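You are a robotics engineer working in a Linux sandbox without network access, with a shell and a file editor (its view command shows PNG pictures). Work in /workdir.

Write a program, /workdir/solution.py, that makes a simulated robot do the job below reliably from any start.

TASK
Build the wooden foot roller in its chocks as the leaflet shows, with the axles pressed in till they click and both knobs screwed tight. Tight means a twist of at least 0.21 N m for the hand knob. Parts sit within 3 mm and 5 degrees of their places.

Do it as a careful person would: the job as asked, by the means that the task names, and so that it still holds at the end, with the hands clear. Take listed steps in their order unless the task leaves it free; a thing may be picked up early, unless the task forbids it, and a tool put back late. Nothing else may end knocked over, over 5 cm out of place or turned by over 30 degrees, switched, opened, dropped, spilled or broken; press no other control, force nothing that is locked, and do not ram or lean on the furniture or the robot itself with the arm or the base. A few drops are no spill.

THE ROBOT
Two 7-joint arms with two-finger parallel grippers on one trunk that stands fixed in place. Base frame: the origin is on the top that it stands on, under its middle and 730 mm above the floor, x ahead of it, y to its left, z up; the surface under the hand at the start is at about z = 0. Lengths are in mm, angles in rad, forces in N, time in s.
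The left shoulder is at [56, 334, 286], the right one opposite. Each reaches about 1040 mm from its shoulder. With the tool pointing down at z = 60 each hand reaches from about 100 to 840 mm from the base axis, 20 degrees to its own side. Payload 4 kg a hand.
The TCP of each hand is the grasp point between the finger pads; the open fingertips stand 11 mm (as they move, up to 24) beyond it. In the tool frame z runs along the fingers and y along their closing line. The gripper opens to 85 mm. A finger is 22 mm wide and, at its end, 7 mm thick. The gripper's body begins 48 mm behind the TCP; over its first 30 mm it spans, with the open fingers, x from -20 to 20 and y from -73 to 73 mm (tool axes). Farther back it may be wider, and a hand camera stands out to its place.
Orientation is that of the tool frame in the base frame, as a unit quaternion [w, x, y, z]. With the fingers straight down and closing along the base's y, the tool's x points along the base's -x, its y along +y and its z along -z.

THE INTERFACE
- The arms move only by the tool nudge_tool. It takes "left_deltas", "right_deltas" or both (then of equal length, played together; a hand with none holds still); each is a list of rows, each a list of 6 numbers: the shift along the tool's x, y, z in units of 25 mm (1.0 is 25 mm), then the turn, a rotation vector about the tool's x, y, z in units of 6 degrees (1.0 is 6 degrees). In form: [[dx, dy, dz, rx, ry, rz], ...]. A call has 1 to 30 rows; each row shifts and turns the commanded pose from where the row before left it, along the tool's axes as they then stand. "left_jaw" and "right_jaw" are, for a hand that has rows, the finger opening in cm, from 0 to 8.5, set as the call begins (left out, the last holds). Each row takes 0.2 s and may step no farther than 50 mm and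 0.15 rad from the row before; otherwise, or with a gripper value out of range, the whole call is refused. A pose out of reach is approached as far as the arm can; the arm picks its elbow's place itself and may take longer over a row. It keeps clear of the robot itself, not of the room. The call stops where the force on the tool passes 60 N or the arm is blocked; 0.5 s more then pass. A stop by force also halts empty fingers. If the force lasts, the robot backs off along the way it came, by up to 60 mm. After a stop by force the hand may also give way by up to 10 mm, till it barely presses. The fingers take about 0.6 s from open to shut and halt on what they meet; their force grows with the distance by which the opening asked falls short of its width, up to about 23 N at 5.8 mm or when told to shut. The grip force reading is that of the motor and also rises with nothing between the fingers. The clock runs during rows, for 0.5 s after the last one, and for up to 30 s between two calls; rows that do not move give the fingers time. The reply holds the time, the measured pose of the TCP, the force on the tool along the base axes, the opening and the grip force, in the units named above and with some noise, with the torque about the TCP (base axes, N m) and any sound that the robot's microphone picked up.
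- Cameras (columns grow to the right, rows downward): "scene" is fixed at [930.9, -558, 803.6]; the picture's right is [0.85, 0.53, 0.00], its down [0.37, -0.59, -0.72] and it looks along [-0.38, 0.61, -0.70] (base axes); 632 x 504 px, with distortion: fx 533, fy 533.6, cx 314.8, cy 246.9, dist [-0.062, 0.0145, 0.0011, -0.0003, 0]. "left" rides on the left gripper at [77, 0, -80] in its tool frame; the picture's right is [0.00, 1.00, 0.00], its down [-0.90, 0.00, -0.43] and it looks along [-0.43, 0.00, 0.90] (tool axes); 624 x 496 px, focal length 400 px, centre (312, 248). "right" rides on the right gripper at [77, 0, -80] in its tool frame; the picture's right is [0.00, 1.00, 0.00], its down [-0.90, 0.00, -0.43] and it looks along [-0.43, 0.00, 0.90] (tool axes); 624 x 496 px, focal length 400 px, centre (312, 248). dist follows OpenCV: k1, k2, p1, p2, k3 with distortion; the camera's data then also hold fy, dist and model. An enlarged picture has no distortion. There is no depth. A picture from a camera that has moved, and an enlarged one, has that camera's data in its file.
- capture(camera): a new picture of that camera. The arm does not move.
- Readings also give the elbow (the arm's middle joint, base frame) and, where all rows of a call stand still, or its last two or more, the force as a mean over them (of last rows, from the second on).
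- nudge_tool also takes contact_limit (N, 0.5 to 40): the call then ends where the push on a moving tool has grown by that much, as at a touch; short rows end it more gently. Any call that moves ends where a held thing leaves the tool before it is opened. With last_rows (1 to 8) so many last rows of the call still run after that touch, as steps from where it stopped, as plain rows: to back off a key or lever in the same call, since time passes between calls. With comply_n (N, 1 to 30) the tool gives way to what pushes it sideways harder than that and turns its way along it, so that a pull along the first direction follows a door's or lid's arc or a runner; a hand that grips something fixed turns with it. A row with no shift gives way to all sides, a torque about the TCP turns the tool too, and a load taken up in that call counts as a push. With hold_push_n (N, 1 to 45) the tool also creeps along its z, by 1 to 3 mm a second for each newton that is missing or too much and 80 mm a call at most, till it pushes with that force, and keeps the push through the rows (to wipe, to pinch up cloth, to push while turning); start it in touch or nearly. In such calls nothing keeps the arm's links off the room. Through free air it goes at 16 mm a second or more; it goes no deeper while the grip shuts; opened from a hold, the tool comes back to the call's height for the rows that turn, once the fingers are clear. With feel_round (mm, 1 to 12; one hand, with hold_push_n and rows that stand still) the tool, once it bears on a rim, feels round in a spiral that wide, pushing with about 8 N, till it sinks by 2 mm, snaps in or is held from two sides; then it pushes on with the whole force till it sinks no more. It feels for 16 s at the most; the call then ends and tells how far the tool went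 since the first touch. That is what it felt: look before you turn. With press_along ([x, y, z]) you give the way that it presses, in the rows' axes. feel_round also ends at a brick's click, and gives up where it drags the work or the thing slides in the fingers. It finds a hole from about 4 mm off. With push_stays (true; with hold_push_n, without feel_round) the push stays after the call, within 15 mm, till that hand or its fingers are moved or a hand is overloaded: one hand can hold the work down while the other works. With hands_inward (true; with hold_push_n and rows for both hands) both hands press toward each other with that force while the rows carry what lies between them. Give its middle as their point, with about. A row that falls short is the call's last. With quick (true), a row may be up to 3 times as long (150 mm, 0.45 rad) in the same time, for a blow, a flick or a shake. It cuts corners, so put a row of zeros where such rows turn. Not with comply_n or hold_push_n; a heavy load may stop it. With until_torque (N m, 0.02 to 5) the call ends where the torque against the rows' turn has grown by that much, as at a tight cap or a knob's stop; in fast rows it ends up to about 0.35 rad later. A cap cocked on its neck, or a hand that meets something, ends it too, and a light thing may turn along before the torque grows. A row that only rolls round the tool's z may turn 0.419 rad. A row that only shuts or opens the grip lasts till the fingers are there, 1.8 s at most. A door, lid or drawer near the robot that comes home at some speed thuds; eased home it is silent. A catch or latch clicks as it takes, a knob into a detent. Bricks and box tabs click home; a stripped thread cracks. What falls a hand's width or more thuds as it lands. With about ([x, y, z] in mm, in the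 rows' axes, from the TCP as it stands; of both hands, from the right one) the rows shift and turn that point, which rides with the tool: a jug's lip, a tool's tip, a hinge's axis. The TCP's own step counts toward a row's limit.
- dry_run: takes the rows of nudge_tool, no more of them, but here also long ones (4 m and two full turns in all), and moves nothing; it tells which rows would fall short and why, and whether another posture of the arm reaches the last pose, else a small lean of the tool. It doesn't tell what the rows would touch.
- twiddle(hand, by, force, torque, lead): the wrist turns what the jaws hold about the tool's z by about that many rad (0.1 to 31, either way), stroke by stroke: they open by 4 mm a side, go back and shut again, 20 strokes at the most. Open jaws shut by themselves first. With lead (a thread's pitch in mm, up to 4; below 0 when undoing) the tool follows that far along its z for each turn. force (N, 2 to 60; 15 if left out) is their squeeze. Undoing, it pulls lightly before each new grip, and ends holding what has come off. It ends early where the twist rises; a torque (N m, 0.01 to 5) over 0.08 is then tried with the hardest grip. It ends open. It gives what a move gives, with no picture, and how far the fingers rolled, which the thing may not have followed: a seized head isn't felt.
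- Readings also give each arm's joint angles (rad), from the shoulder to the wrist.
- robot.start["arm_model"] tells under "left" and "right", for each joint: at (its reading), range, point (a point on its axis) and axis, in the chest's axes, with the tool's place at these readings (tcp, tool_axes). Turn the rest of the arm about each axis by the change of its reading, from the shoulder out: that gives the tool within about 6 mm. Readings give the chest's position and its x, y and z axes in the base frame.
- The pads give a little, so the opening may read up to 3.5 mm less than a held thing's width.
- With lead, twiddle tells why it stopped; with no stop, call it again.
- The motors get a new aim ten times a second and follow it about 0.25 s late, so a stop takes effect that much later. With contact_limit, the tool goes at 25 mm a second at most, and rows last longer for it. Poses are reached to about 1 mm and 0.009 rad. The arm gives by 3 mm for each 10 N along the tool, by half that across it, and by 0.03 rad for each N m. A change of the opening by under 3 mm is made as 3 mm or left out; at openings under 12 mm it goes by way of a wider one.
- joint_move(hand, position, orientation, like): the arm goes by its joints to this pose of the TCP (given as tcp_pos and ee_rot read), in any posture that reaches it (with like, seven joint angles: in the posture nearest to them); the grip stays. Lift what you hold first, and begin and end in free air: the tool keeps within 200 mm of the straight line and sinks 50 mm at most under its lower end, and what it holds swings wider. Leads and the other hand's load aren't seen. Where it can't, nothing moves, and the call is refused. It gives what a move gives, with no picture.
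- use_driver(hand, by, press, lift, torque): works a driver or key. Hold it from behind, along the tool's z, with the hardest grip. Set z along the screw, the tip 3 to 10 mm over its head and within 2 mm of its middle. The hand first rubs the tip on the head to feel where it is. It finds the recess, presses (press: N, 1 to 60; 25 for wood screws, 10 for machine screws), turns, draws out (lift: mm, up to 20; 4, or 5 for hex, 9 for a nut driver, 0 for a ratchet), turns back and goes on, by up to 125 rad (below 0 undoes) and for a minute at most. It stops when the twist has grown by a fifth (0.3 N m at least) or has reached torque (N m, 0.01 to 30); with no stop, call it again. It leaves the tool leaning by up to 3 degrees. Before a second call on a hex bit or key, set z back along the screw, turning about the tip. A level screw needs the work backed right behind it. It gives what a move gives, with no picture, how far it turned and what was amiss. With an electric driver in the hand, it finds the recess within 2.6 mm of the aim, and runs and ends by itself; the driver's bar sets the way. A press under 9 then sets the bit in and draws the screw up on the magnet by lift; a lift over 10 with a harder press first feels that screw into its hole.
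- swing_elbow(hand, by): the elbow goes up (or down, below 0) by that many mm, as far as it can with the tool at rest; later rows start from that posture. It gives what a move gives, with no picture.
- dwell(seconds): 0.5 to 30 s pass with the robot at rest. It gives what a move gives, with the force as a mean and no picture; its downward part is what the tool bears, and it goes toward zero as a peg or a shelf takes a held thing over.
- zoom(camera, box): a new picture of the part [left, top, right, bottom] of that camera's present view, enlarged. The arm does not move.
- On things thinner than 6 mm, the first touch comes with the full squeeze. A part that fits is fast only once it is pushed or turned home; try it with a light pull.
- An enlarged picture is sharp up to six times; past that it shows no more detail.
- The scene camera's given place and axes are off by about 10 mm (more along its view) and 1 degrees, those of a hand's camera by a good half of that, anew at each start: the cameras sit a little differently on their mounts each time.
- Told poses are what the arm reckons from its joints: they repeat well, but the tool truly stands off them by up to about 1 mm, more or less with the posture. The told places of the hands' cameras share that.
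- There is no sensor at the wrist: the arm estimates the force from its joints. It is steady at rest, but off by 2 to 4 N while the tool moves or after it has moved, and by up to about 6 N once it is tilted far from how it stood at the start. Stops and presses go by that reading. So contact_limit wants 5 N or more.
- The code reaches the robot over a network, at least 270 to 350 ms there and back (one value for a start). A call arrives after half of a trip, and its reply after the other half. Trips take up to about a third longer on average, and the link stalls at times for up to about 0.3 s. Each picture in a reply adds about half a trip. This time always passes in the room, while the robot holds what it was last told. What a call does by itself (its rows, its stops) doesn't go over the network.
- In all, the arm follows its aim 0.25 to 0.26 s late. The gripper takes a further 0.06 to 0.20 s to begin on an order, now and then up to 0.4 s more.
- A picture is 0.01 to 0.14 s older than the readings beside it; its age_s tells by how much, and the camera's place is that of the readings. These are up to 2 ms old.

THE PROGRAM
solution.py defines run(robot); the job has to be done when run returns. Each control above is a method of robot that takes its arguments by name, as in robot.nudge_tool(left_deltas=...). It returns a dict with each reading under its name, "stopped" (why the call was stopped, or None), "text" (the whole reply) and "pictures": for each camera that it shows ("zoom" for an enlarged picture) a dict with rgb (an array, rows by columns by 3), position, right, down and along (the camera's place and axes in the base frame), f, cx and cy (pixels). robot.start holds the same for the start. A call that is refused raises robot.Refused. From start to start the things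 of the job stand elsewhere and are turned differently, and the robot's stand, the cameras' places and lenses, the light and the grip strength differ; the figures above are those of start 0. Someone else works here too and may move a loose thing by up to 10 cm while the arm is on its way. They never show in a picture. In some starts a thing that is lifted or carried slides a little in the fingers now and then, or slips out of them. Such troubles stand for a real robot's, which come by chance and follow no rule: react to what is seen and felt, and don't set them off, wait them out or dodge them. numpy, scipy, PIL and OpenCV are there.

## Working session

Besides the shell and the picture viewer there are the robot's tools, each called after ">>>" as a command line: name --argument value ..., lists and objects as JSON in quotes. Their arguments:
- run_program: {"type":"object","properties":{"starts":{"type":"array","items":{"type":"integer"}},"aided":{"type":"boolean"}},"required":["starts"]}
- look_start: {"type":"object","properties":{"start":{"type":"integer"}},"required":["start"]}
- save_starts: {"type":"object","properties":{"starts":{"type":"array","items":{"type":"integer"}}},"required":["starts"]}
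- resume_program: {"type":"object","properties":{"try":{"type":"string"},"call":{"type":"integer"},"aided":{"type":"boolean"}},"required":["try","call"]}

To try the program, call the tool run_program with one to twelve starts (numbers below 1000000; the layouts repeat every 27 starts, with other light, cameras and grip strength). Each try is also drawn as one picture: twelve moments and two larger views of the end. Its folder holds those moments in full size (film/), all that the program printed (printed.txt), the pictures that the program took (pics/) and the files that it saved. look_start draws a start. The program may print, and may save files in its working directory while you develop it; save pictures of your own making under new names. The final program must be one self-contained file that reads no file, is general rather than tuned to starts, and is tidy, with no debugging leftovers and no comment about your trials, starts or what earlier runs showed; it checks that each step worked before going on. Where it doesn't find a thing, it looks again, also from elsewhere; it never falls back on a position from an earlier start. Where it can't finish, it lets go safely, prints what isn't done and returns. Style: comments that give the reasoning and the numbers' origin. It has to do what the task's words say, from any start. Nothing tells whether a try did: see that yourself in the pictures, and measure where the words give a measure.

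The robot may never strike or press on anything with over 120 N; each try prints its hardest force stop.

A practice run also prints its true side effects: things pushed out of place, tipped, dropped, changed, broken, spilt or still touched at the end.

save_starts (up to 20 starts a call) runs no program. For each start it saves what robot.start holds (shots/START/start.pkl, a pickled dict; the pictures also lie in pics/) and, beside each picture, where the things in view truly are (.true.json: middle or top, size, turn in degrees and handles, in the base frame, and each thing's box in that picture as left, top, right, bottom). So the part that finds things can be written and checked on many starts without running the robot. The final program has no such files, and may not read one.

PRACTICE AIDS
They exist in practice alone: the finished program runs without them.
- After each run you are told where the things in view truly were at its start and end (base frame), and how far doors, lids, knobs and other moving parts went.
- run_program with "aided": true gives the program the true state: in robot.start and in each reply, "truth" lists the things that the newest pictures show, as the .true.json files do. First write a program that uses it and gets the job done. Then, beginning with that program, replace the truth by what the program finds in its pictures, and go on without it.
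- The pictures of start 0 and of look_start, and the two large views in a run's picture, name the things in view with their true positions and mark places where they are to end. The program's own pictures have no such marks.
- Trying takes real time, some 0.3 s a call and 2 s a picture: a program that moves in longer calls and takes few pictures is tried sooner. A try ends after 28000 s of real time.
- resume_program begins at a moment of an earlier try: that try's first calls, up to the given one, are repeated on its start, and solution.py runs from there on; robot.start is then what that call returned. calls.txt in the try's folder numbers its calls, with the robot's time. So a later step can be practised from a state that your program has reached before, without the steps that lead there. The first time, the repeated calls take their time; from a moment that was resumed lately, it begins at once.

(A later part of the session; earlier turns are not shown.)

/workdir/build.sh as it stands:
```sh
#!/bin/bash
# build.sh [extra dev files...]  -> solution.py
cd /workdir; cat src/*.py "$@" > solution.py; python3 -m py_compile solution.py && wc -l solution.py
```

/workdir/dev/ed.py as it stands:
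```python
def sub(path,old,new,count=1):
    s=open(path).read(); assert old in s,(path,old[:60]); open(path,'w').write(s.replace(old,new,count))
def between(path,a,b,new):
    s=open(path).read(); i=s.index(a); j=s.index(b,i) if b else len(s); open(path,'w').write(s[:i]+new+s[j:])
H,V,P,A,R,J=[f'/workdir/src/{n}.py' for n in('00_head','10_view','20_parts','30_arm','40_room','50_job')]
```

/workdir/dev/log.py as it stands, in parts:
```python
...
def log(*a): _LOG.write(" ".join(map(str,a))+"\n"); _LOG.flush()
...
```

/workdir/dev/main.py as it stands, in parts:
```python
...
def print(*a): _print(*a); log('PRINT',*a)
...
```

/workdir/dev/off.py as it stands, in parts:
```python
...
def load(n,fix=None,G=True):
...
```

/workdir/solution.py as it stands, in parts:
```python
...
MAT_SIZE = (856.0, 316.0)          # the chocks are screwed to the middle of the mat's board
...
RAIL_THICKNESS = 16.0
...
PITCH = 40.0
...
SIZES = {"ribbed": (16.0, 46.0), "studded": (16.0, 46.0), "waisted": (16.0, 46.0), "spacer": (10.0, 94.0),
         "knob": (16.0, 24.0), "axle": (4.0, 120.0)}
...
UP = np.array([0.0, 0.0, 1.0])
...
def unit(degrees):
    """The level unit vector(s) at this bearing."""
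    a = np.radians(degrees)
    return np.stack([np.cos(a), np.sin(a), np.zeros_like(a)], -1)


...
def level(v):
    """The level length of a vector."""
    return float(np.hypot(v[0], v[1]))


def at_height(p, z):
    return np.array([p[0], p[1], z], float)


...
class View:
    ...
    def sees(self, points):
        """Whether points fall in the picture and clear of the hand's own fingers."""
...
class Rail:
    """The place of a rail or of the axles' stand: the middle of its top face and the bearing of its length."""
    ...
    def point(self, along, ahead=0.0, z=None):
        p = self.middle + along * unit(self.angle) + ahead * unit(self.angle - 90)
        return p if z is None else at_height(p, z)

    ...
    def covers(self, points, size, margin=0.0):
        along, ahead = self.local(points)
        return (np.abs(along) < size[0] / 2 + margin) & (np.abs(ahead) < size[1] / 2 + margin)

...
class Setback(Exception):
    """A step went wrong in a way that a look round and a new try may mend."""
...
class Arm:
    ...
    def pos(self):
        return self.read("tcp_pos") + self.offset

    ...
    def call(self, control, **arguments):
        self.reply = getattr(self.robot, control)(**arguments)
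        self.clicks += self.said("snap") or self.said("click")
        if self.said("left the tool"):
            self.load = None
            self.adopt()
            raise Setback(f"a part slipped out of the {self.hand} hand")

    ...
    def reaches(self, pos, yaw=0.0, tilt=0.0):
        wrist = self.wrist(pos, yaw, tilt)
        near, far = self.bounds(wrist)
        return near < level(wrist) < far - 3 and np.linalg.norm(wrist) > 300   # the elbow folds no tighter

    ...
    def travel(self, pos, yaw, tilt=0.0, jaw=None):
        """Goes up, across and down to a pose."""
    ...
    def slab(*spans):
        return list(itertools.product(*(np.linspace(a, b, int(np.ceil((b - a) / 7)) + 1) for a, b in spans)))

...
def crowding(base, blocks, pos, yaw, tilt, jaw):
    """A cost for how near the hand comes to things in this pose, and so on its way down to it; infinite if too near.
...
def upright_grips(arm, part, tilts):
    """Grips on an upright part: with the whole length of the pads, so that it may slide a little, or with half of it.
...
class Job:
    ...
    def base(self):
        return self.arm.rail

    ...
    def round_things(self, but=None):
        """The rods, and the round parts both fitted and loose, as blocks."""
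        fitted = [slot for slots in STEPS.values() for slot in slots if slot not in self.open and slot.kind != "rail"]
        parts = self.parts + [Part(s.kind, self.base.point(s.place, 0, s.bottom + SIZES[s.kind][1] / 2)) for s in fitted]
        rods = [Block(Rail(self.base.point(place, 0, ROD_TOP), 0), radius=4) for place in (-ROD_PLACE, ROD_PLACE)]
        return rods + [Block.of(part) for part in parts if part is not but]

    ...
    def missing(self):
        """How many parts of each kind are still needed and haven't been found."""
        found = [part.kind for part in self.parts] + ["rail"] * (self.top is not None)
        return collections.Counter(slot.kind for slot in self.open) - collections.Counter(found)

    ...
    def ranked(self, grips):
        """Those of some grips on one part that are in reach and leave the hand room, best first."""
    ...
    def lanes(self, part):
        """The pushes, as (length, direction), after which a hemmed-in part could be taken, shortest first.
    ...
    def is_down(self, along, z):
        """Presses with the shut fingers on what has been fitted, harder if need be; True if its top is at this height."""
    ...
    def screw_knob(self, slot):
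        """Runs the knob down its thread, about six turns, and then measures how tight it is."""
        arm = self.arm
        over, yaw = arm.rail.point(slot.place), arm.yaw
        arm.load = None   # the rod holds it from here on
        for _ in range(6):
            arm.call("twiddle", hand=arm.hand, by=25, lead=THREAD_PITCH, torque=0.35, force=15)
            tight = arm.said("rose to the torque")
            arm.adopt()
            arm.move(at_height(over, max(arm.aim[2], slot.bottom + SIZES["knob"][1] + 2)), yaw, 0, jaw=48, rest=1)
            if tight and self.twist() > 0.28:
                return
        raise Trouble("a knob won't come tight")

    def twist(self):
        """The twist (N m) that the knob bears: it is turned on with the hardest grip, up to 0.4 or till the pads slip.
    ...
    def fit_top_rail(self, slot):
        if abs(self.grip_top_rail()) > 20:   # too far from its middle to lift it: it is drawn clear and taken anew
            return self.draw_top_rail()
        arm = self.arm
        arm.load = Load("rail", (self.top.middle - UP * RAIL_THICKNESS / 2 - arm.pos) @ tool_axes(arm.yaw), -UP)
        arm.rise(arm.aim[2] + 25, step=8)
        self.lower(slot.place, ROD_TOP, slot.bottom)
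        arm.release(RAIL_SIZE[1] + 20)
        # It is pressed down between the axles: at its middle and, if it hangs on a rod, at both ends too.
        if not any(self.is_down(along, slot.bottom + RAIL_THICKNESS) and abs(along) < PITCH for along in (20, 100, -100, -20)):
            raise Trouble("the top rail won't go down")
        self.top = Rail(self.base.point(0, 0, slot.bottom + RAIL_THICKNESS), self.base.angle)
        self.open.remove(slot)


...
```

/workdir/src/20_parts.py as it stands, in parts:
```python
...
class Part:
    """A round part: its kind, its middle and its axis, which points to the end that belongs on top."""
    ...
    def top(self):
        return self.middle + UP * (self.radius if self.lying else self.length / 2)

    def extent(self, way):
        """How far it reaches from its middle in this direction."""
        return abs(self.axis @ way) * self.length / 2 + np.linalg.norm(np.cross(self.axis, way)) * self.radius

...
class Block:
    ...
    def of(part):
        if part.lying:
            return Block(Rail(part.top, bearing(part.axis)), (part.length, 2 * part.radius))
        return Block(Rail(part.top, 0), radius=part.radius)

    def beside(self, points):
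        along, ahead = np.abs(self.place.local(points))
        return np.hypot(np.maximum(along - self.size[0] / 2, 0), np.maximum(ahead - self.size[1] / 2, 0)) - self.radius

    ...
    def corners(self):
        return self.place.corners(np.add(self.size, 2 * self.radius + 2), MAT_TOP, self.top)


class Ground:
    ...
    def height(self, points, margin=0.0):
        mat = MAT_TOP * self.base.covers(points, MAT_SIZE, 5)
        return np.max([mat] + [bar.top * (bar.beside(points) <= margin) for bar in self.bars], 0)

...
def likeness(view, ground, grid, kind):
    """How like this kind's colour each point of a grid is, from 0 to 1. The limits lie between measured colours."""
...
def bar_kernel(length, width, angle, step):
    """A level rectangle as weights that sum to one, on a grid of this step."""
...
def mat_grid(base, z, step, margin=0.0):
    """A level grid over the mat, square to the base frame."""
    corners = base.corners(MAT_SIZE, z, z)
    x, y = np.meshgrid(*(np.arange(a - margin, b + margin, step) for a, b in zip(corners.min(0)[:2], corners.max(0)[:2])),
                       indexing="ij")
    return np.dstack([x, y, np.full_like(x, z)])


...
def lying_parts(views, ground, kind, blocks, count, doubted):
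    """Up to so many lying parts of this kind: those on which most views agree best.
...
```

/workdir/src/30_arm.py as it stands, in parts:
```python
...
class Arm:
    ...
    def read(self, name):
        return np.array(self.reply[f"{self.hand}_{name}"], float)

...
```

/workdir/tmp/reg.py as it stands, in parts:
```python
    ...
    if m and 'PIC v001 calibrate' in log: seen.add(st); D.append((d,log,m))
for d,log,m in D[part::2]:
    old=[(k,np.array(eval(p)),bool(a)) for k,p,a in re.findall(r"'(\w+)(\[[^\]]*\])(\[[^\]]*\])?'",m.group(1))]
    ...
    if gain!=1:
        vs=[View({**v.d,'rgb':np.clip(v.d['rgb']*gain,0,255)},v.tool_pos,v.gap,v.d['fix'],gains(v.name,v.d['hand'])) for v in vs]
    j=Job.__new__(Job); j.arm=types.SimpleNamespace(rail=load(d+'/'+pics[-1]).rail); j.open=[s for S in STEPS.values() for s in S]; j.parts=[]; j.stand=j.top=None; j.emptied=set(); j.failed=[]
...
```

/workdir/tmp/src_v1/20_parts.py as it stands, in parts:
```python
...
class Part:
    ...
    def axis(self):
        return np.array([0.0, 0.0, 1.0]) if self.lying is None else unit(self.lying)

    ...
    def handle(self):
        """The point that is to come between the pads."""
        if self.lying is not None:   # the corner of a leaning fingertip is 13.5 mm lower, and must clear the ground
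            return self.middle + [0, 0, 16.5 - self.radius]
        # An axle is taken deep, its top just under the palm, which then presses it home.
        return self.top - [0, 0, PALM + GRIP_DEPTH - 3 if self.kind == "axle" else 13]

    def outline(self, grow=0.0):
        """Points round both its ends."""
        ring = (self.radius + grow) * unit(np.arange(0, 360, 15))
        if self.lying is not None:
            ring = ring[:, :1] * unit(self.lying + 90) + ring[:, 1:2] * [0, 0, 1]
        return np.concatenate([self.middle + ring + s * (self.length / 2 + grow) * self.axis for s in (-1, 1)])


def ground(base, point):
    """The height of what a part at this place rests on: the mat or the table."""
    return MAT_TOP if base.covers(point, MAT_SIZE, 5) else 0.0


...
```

View /workdir/runs/034_start143/film.png

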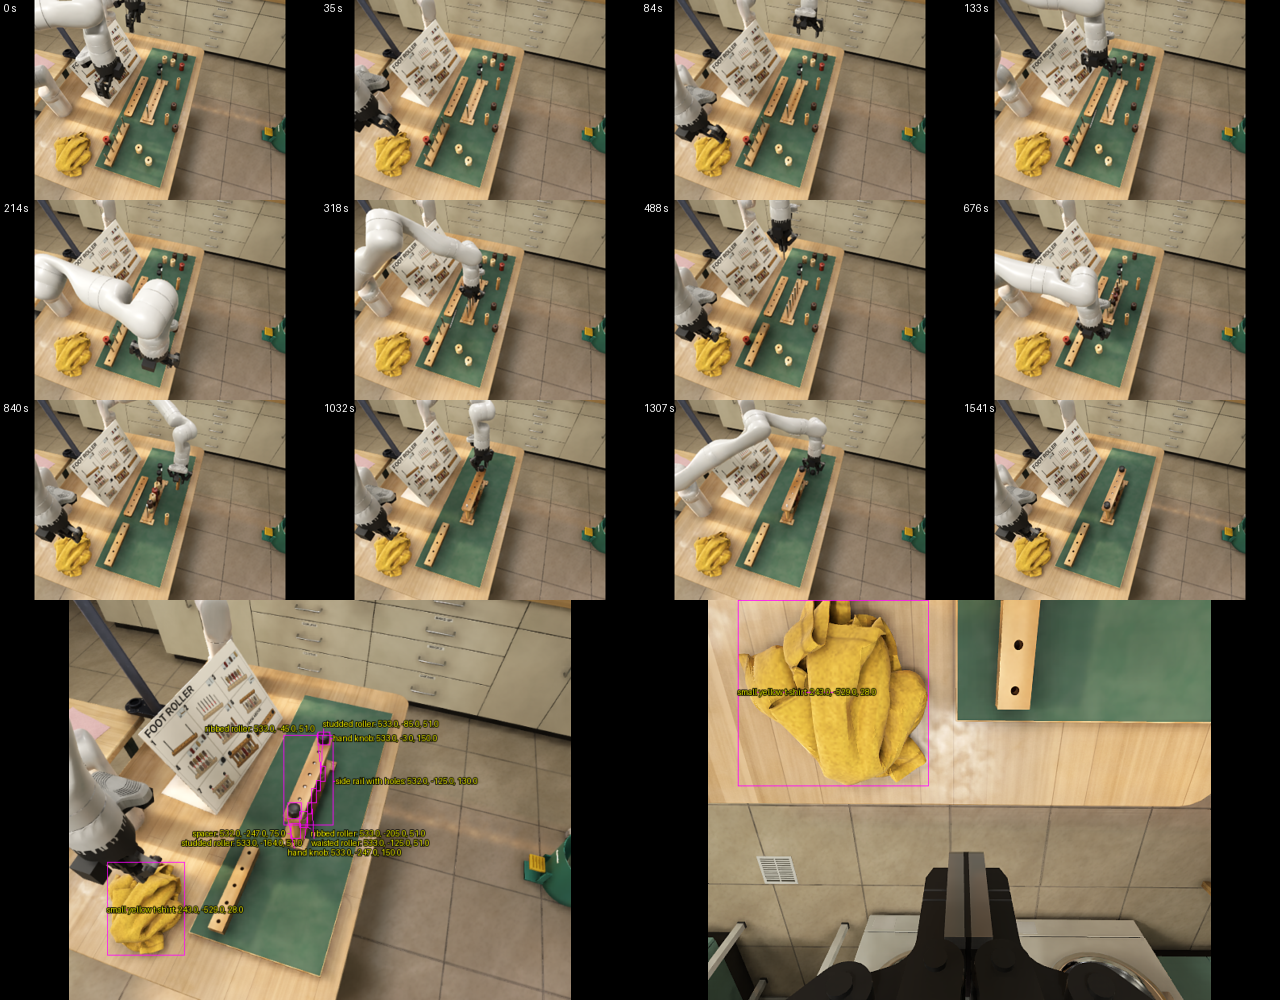

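```bash
cd /workdir && cat > tmp/b.py <<'E'
import re,glob,pickle,numpy as np
G={};C={}
for d in sorted(glob.glob('runs/0[2-3]*_start*')):
    st=d.split('start')[1]
    try: L=open(d+'/log.txt').read().split('\n')
    except: continue
    for a,b in zip(L,L[1:]):
        if 'snap' in b or 'click' in b and 'PRINT' not in b:
            m=re.search(r'F\[(.*?)\]',a)
            if m and 'press_axle' in a: C.setdefault(st,[]).append(eval(m.group(1))[2])
    for p in re.findall(r'PIC (v\d+) take',' '.join(L)):
        e=pickle.load(open(f'{d}/{p}.pkl','rb')); G.setdefault((st,e['hand']),[]).append(e['state'][e['hand']+'_grasp_force'])
g=np.sort([np.median(v) for v in G.values()]); print(len(g),g.round(0))
print(np.sort([max(v) for v in C.values()]).round(0))
E
python3 tmp/b.py
sed -e "s/np.clip(v.d\['rgb'\]\*gain,0,255)/spoil(v.d['rgb'])/; s/^D=\[\]/D=[]; rng=np.random.default_rng(0)\ndef spoil(x):\n    x=x.astype(np.float32)\n    return np.clip(cv2.GaussianBlur(x,(0,0),0.8) if gain==2 else x+rng.normal(0,4,x.shape[:2])[...,None]+rng.normal(0,2.5,x.shape),0,255)/; s/D\[part::2\]/D[:30]/" tmp/reg.py > tmp/reg2.py
(OMP_NUM_THREADS=1 timeout 420 python3 tmp/reg2.py 0 2 > tmp/reg0.txt 2>&1 &  OMP_NUM_THREADS=1 timeout 420 python3 tmp/reg2.py 0 3 > tmp/reg1.txt 2>&1; wait); for f in tmp/reg0.txt tmp/reg1.txt; do wc -l $f; grep -v 'new \[\] lost \[\]' $f | sed 's/np\.//g' | cut -c1-300; done
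```

```text
45 [ 0. 21. 22. 22. 23. 23. 24. 25. 25. 25. 25. 26. 26. 29. 29. 30. 30. 31.
 32. 32. 33. 33. 34. 34. 34. 35. 36. 36. 36. 36. 37. 37. 37. 38. 38. 39.
 39. 39. 40. 40. 41. 41. 42. 44. 45.]
[ 7.  7.  7.  8.  8.  8.  9.  9.  9. 10. 10. 12. 12. 12. 12. 13. 13. 13.
 13. 13. 13. 13. 13. 13. 13. 14. 14. 14. 14. 14. 14. 14. 14. 14. 15. 15.
 15. 15. 15. 15. 16. 16. 16. 17.]
30 tmp/reg0.txt
034_start137 10 20 {} new [('studded', [294.0, 82.0, 23.0], False_)] lost []
029_start88 30 19 {} new [('ribbed', [328.0, -345.0, 16.0], True_)] lost [('ribbed', [372.0, -97.0, 28.0], True)]
029_start86 30 19 {} new [('ribbed', [290.0, -392.0, 16.0], True_)] lost [('ribbed', [285.0, -395.0, 16.0], True)]
30 tmp/reg1.txt
034_start137 10 20 {} new [('studded', [294.0, 82.0, 23.0], False_)] lost []
029_start88 30 19 {} new [('ribbed', [328.0, -345.0, 16.0], True_)] lost [('ribbed', [372.0, -97.0, 28.0], True)]
029_start86 30 19 {} new [('ribbed', [292.0, -391.0, 16.0], True_)] lost [('ribbed', [285.0, -395.0, 16.0], True)]
```

```bash
cd /workdir && cp -r src tmp/src_v9 && awk 'length>120 {print substr(FILENAME,5,2)":"FNR":"$0}' src/*.py; python3 -m pyflakes --version 2>&1 | head -1
```

```text
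10:43:        self.light = float(np.median(mat)) if mat.size > 2000 else 105.0   # the mat's green, as a yardstick for brightness
10:114:    """The points of a 1 mm grid where something the size of a bore is darker (or paler) than all round it, best first."""
10:176:        return np.array([self.point(s * size[0] / 2, t * size[1] / 2, z) for s in (-1, 1) for t in (-1, 1) for z in (low, high)])
10:209:        on = (np.abs(aside) < 1 + 0.02 * np.abs(along)) & (np.abs(along - count * level(b - a)) < 2.5 + 0.02 * np.abs(along))
10:217:    """The rail in the chocks: just five holes in a row, and the chocks' wood beside its corners; a finger may hide one."""
20:78:        """The height of a lying part's underside at a place along it: it bridges the pair of points that bear it highest."""
20:173:    The finder gives points on the lines of sight to their tops, or to knobs' middles; the height follows from the ground.
20:193:        steep = sum(v.sees(place + 9 * unit(np.arange(0, 360, 45))).all() and level(v.pos - place) < 0.75 * (v.pos[2] - z)
20:249:    weights = np.clip((length / 2 - np.abs(along)) / step + 0.5, 0, 1) * np.clip((width / 2 - np.abs(across)) / step + 0.5, 0, 1)
20:254:    return cv2.filter2D(image.astype(np.float32), -1, bar_kernel(length, width, angle, step)[0], borderType=cv2.BORDER_CONSTANT)
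20:260:    x, y = np.meshgrid(*(np.arange(a - margin, b + margin, step) for a, b in zip(corners.min(0)[:2], corners.max(0)[:2])),
20:266:    """The gains for red, green and blue that give the mat its own hue. Casts of up to a tenth would mislead the tests."""
20:386:        doubts = sum(level(place - part.middle) < 25 for place in doubted) + 2 * (not ground.base.covers(part.middle, MAT_SIZE, 50))
20:425:    score = cv2.filter2D(likeness(view, ground, grid, "knob"), -1, (disc / disc.sum() - ring / ring.sum()).astype(np.float32))
20:437:    The near half of its rim ends its outline. That edge measures 0.3 or more in log colour, and others mostly under 0.2.
30:184:        """The height at which the fingers, their load and, in a hand tilted its way, the camera pass well over the rods."""
30:221:        """Goes to a place at so many mm a second; True if it met something on the way. The force reading wanders by 4 N."""
30:250:        """Adds views of the base rail from all round and sets the camera by its holes; gives the rail, if that worked."""
30:271:        # The camera's told place is off the TCP's reading by its mount, which turns with the tool, and by a level offset.
40:15:    points += slab((65, 95), (-45, 45), (-78, -78)) + slab((95, 95), (-45, 45), (-110, -85))                 # the camera
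40:57:        self.sink = 2.5 if part.lying and part.kind == "axle" else 0.0   # so thin a thing needs the fingertips right down
40:61:        """The TCP's place, raised as far as the fingertips need to stay 3 mm off the ground; None if the pads then miss."""
40:71:        limit = handle[2] + (part.radius - 10 if self.by_ends else part.radius / 3 - 3.5) if part.lying else part.top[2] - 10
40:109:    holds = [(0, along) for along in range(-50, 51, 10) if abs(along) <= part.length / 2 - 10] + [(90, 0)] * (part.length < 60)
50:42:            # Mending one drop may take six rounds that fit nothing: to make room, to shove, to shift and to turn a part.
50:83:        parts = self.parts + [Part(s.kind, self.base.point(s.place, 0, s.bottom + SIZES[s.kind][1] / 2)) for s in fitted]
50:108:                        arm.travel(arm.rail.point(arm.side * (along + shift), ahead + shift, 310), arm.side * 90, jaw=85)
50:115:                self.parts += lying_parts(views, self.ground(), kind, self.round_things(), count, [place for place, _ in self.failed])
50:151:                grip.cost += grip.flaw + 0.03 * abs(grip.yaw - arm.side * 90) + 0.1 * (abs(grip.tilt) + abs(grip.tilt + grip.turn))
50:175:            return self.ranked([grip for arm in self.arms for grip in upright_grips(arm, part, [0, 15, -15, 27, -27, 38])])
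50:249:                if room[i] > 35 and all(any(arm.reaches(at_height(spots[i], 200)) for arm in arms) for arms in (takers, [self.arm]))]
50:293:        giver.travel(giver.rail.point(giver.side * 30, -60, 330), *((giver.side * 90, 45) if load.axis[0] > 0 else (giver.side * 270, -45)))
50:317:                if not self.base.covers(part.middle, MAT_SIZE) or min(wall.beside(part.middle + part.extent(way) * way) for wall in walls) < 1:
50:328:        for (length, way), aside, tilt, arm in itertools.product(self.lanes(part), (0, 10, -10), (0, -12, -24), self.arms):
50:334:                if all(arm.reaches(p + 50 * UP, yaw, tilt) and np.isfinite(crowding(self.base, blocks, p, yaw, tilt, 0)) for p in lane):
50:372:        # The fingertips end 4 mm over the mat. Beside the rollers there may be room for the hand at the rail's ends only.
50:395:        """Moves the top rail if it lies beside a hemmed-in part and has room on the mat, else the part's nearest neighbour."""
50:455:        """Presses with the shut fingers on what has been fitted, harder if need be; True if its top is at this height."""
50:480:            raise Setback("parts are missing: " + ", ".join(f"{count} {kind}" for kind, count in self.missing().items()))
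50:563:        if not any(self.is_down(along, slot.bottom + RAIL_THICKNESS) and abs(along) < PITCH for along in (20, 100, -100, -20)):
python3.13: No module named pyflakes
```

```bash
cd /workdir && cat > tmp/p.py <<'E'
from ed import *
N={
(V,43):'''        self.light = float(np.median(mat)) if mat.size > 2000 else 105.0   # the mat's green gauges the brightness''',
(V,114):'''    """The points of a 1 mm grid where a spot of a bore's size is darker (or paler) than all round it, best first."""''',
(V,176):'''        return np.array([self.point(s * size[0] / 2, t * size[1] / 2, z)
                         for s in (-1, 1) for t in (-1, 1) for z in (low, high)])''',
(V,209):'''        slack = 0.02 * np.abs(along)
        on = (np.abs(aside) < 1 + slack) & (np.abs(along - count * level(b - a)) < 2.5 + slack)''',
(V,217):'''    """The rail in the chocks: just five holes in a row, and the chocks' wood beside its corners (one may be hid)."""''',
(P,78):'''        """The height of a lying part's underside at a place along it: it bridges the points that bear it highest."""''',
(P,173):'''    The finder gives points on the lines of sight to their tops, or to knobs' middles; the ground gives the height.''',
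(P,193):'''        steep = sum(v.sees(place + 9 * unit(np.arange(0, 360, 45))).all()
                    and level(v.pos - place) < 0.75 * (v.pos[2] - z) for v in views)''',
(P,194):None,
(P,249):'''    weights = (np.clip((length / 2 - np.abs(along)) / step + 0.5, 0, 1)
               * np.clip((width / 2 - np.abs(across)) / step + 0.5, 0, 1))''',
(P,254):'''    kernel = bar_kernel(length, width, angle, step)[0]
    return cv2.filter2D(image.astype(np.float32), -1, kernel, borderType=cv2.BORDER_CONSTANT)''',
(P,260):'''    spans = zip(corners.min(0)[:2] - margin, corners.max(0)[:2] + margin)
    x, y = np.meshgrid(*(np.arange(low, high, step) for low, high in spans), indexing="ij")''',
(P,261):None,
(P,266):'''    """The gains for red, green and blue that give the mat its own hue. A cast of a tenth turns the knobs brown."""''',
(P,386):'''        doubts = sum(level(place - part.middle) < 25 for place in doubted)
        doubts += 2 * (not ground.base.covers(part.middle, MAT_SIZE, 50))''',
(P,425):'''    kernel = (disc / disc.sum() - ring / ring.sum()).astype(np.float32)
    score = cv2.filter2D(likeness(view, ground, grid, "knob"), -1, kernel)''',
(P,437):'''    The near half of its rim ends its outline. That edge measures 0.3 or more in log colour, others mostly under 0.2.''',
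(A,184):'''        """The height at which the fingers, their load and a camera that is tilted down pass well over the rods."""''',
(A,221):'''        """Goes to a place at so many mm a second; True if it met something. The force reading wanders by 4 N."""''',
(A,250):'''        """Adds views of the base rail from all round and sets the camera by its holes. Gives the rail, or None."""''',
(A,271):'''        # The camera's told place is off the TCP's reading by its mount, which turns with it, and by a level offset.''',
(R,15):'''    points += slab((65, 95), (-45, 45), (-78, -78)) + slab((95, 95), (-45, 45), (-110, -85))   # the camera''',
(R,57):'''        self.sink = 2.5 if part.lying and part.kind == "axle" else 0.0   # so thin a thing needs the tips right down''',
(R,61):'''        """The TCP's place, raised till the fingertips stay 3 mm off the ground; None if the pads then miss."""''',
(R,71):'''        if part.lying:
            limit = handle[2] + (part.radius - 10 if self.by_ends else part.radius / 3 - 3.5)
        else:
            limit = part.top[2] - 10''',
(R,109):'''    holds = [(0, along) for along in range(-50, 51, 10) if abs(along) <= part.length / 2 - 10]
    holds += [(90, 0)] * (part.length < 60)''',
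(J,42):'''            # Mending one drop may take six rounds that fit nothing: to make room, to shove, to shift and to turn it.''',
(J,83):'''        parts = self.parts + [Part(slot.kind, self.base.point(slot.place, 0, slot.bottom + SIZES[slot.kind][1] / 2))
                              for slot in fitted]''',
(J,108):'''                        place = arm.rail.point(arm.side * (along + shift), ahead + shift, 310)
                        arm.travel(place, arm.side * 90, jaw=85)''',
(J,115):'''                doubted = [place for place, _ in self.failed]
                self.parts += lying_parts(views, self.ground(), kind, self.round_things(), count, doubted)''',
(J,151):'''                grip.cost += grip.flaw + 0.03 * abs(grip.yaw - arm.side * 90)
                grip.cost += 0.1 * (abs(grip.tilt) + abs(grip.tilt + grip.turn))''',
(J,175):'''            tilts = (0, 15, -15, 27, -27, 38)
            return self.ranked([grip for arm in self.arms for grip in upright_grips(arm, part, tilts)])''',
(J,248):'''        return [spots[i] for i in np.argsort(cost) if room[i] > 35 and self.arm.reaches(at_height(spots[i], 200))
                and any(arm.reaches(at_height(spots[i], 200)) for arm in takers)]''',
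(J,249):None,
(J,293):'''        yaw, tilt = (90, 45) if load.axis[0] > 0 else (270, -45)
        giver.travel(giver.rail.point(giver.side * 30, -60, 330), giver.side * yaw, tilt)''',
(J,317):'''                front = part.middle + part.extent(way) * way
                if not self.base.covers(part.middle, MAT_SIZE) or min(wall.beside(front) for wall in walls) < 1:''',
(J,328):'''        pushes = itertools.product(self.lanes(part), (0, 10, -10), (0, -12, -24), self.arms)
        for (length, way), aside, tilt, arm in pushes:''',
(J,334):'''                if all(arm.reaches(pos + 50 * UP, yaw, tilt)
                       and np.isfinite(crowding(self.base, blocks, pos, yaw, tilt, 0)) for pos in lane):''',
(J,372):'''        # The fingertips end 4 mm over the mat. Beside the rollers there may be room for the hand at its ends only.''',
(J,395):'''        """Moves the top rail if it lies beside a hemmed-in part and has room, else the part's nearest neighbour."""''',
(J,455):'''        """Presses with the shut fingers on what has been fitted, twice if need be; True if it is at this height."""''',
(J,480):'''            wanted = ", ".join(f"{count} {kind}" for kind, count in self.missing().items())
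            raise Setback(f"parts are missing: {wanted}")''',
(J,563):'''        top = slot.bottom + RAIL_THICKNESS
        if not any(self.is_down(along, top) and abs(along) < PITCH for along in (20, 100, -100, -20)):''',
}
for f in (V,P,A,R,J):
    L=open(f).read().split('\n')
    for (g,n),t in N.items():
        if g==f:
            if t is None or len(L[n-1])<=120: print('short',f[-10:],n,L[n-1])
            L[n-1]=t
    open(f,'w').write('\n'.join(l for l in L if l is not None))
sub(J,'Rail(self.base.point(0, 0, slot.bottom + RAIL_THICKNESS), self.base.angle)','Rail(self.base.point(0, 0, top), self.base.angle)')
sub(J,'''        for _ in range(6):
            arm.call("twiddle"''','''        for turn in range(6):   # a call makes some two and a half turns
            arm.call("twiddle"''')
sub(J,'''            if tight and self.twist() > 0.28:
''','''            # A weak grip slips before the torque is reached, and is allowed a smaller margin.
            if (tight or turn >= 4) and self.twist() > (0.28 if turn < 4 else 0.24):
''')
E
PYTHONPATH=dev python3 tmp/p.py; awk 'length>120 {print substr(FILENAME,5,2)":"FNR":"$0}' src/*.py; ./build.sh; cat > tmp/lint.py <<'E'
import ast,collections,re
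src=open('/workdir/solution.py').read(); t=ast.parse(src); words=collections.Counter(re.findall(r'\w+',src))
for n in ast.walk(t):
    if isinstance(n,(ast.FunctionDef,ast.ClassDef)) and words[n.name]<2: print('unused def',n.name)
    if isinstance(n,ast.FunctionDef):
        loads={x.id for x in ast.walk(n) if isinstance(x,ast.Name) and isinstance(x.ctx,ast.Load)}
        for x in ast.walk(n):
            name=x.id if isinstance(x,ast.Name) and isinstance(x.ctx,ast.Store) else x.arg if isinstance(x,ast.arg) else None
            if name and name not in loads and name not in('_','self'): print('unused',n.name,name)
    if isinstance(n,ast.Attribute) and isinstance(n.ctx,ast.Store) and len(re.findall(r'\.'+n.attr+r'\b',src))<2: print('attr',n.attr)
for n in t.body:
    if isinstance(n,ast.Assign) and words[n.targets[0].id]<2: print('const',n.targets[0].id)
print([l for l in src.split('\n') if re.search(r'(#|""").*\b(start \d|trial|run \d|runs|earlier|debug|truth)',l)])
E
python3 tmp/lint.py; grep -n 'margin' src/20_parts.py | head -8; grep -n 'mat_grid(' src/*.py | cut -c1-120
```

```text
short 0_parts.py 194                     for v in views)
short 0_parts.py 261                        indexing="ij")
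short /50_job.py 248         return [spots[i] for i in np.argsort(cost)
short /50_job.py 249                 if room[i] > 35 and all(any(arm.reaches(at_height(spots[i], 200)) for arm in arms) for arms in (takers, [self.arm]))]
1814 solution.py
unused bores ground
unused through middle
['        if kind == "axle":   # the pale edge of a sheet runs on beyond the ends']
65:    def height(self, points, margin=0.0):
67:        return np.max([mat] + [bar.top * (bar.beside(points) <= margin) for bar in self.bars], 0)
141:        on_mat, table = (ground.base.covers(under, MAT_SIZE, margin) for margin in (-6, 36))
259:def mat_grid(base, z, step, margin=0.0):
262:    spans = zip(corners.min(0)[:2] - margin, corners.max(0)[:2] + margin)
src/20_parts.py:259:def mat_grid(base, z, step, margin=0.0):
src/20_parts.py:269:    spots = mat_grid(base, MAT_TOP, 8.0)
src/20_parts.py:286:    grid = mat_grid(base, top, step)
src/50_job.py:249:        spots = mat_grid(self.base, MAT_TOP, 25.0).reshape(-1, 3)
```

```bash
cd /workdir && ls && wc -l src/* solution.py && grep -n "margin" src/20_parts* && grep -n "middle = np.polyfit" src/*
```

```text
__pycache__
build.sh
dev
pics
runs
shots
solution.py
src
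start0
tmp
tools_m.py
    99 src/00_head.py
   285 src/10_view.py
   448 src/20_parts.py
   276 src/30_arm.py
   115 src/40_room.py
   591 src/50_job.py
  1814 solution.py
  3628 total
65:    def height(self, points, margin=0.0):
67:        return np.max([mat] + [bar.top * (bar.beside(points) <= margin) for bar in self.bars], 0)
141:        on_mat, table = (ground.base.covers(under, MAT_SIZE, margin) for margin in (-6, 36))
259:def mat_grid(base, z, step, margin=0.0):
262:    spans = zip(corners.min(0)[:2] - margin, corners.max(0)[:2] + margin)
src/10_view.py:182:        slope, middle = np.polyfit(places, np.array(points), 1)
```

```bash
cd /workdir && sed -n 255,270p src/20_parts* && sed -n 168,192p src/10_view.py && cat build.sh && grep -n "mat_grid" src/*
```

```text
    kernel = bar_kernel(length, width, angle, step)[0]
    return cv2.filter2D(image.astype(np.float32), -1, kernel, borderType=cv2.BORDER_CONSTANT)


def mat_grid(base, z, step, margin=0.0):
    """A level grid over the mat, square to the base frame."""
    corners = base.corners(MAT_SIZE, z, z)
    spans = zip(corners.min(0)[:2] - margin, corners.max(0)[:2] + margin)
    x, y = np.meshgrid(*(np.arange(low, high, step) for low, high in spans), indexing="ij")
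    return np.dstack([x, y, np.full_like(x, z)])


def white_balance(views, base):
    """The gains for red, green and blue that give the mat its own hue. A cast of a tenth turns the knobs brown."""
    spots = mat_grid(base, MAT_TOP, 8.0)
    colours = np.concatenate([view.sample(spots, view.rgb)[view.sees(spots) & base.covers(spots, MAT_SIZE, -10)]
        d = np.asarray(points) - self.middle
        return d @ unit(self.angle), d @ unit(self.angle - 90)

    def covers(self, points, size, margin=0.0):
        along, ahead = self.local(points)
        return (np.abs(along) < size[0] / 2 + margin) & (np.abs(ahead) < size[1] / 2 + margin)

    def corners(self, size, low, high):
        return np.array([self.point(s * size[0] / 2, t * size[1] / 2, z)
                         for s in (-1, 1) for t in (-1, 1) for z in (low, high)])

    @staticmethod
    def through(places, points):
        """The rail whose holes at these places along it lie nearest to the points."""
        slope, middle = np.polyfit(places, np.array(points), 1)
        way = unit(bearing(slope))
        return Rail(np.mean(points, 0) - np.mean(places) * way, bearing(slope))


def measure_hole(view, guess, radius, slack=2.0):
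    """The middle of a hole of this radius in wood near the guess, or None."""
    if not view.sees(guess + (radius + 2) * unit(np.arange(0, 360, 45))).all():
        return None
    middle, fitted, share = fit_circle(view, guess, radius, slack)
    ring = view.sample(middle + (radius + 2) * unit(np.arange(0, 360, 30)), view.red)
#!/bin/bash
# build.sh [extra dev files...]  -> solution.py
cd /workdir; cat src/*.py "$@" > solution.py; python3 -m py_compile solution.py && wc -l solution.py
src/20_parts.py:259:def mat_grid(base, z, step, margin=0.0):
src/20_parts.py:269:    spots = mat_grid(base, MAT_TOP, 8.0)
src/20_parts.py:286:    grid = mat_grid(base, top, step)
src/50_job.py:249:        spots = mat_grid(self.base, MAT_TOP, 25.0).reshape(-1, 3)
```

```bash
cd /workdir && cp -r src tmp/src_v10 && python3 - <<'E'
import re
p='src/20_parts.py'; s=open(p).read()
s=s.replace("def mat_grid(base, z, step, margin=0.0):","def mat_grid(base, z, step):").replace("zip(corners.min(0)[:2] - margin, corners.max(0)[:2] + margin)","zip(corners.min(0)[:2], corners.max(0)[:2])")
open(p,'w').write(s)
p='src/10_view.py'; s=open(p).read()
s=s.replace("slope, middle = np.polyfit(places, np.array(points), 1)","slope = np.polyfit(places, np.array(points), 1)[0]")
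open(p,'w').write(s)
E
./build.sh && (python3 dev/mock.py 5 1 0.02 0.004 2>&1 | tail -8 & python3 dev/mock.py 19 2 0.02 0.01 2>&1 | tail -8; wait)
```

```text
1814 solution.py
  take right ribbed yaw -187 tilt -30 turn 90 along 0.0  cost 51
  put ribbed [-328.   17.] 25 [0. 0. 1.]
The foot roller is built.
456 calls /tmp/tmpba_fw9he
  take left axle yaw 90 tilt 0 turn 0 along 50  cost 40
  put axle [372.  -8.] 6 [0. 1. 0.]
  take left axle yaw 90 tilt 0 turn 0 along -40  cost 32
  handed [[0.0, -0.0, 15.0], [0.0, 0.0, -1.0]]
  take right waisted yaw -186 tilt -30 turn 90 along 0.0  cost 57
  put waisted [-353.   17.] 25 [0. 0. 1.]
The foot roller is built.
751 calls /tmp/tmpk91ihews
```

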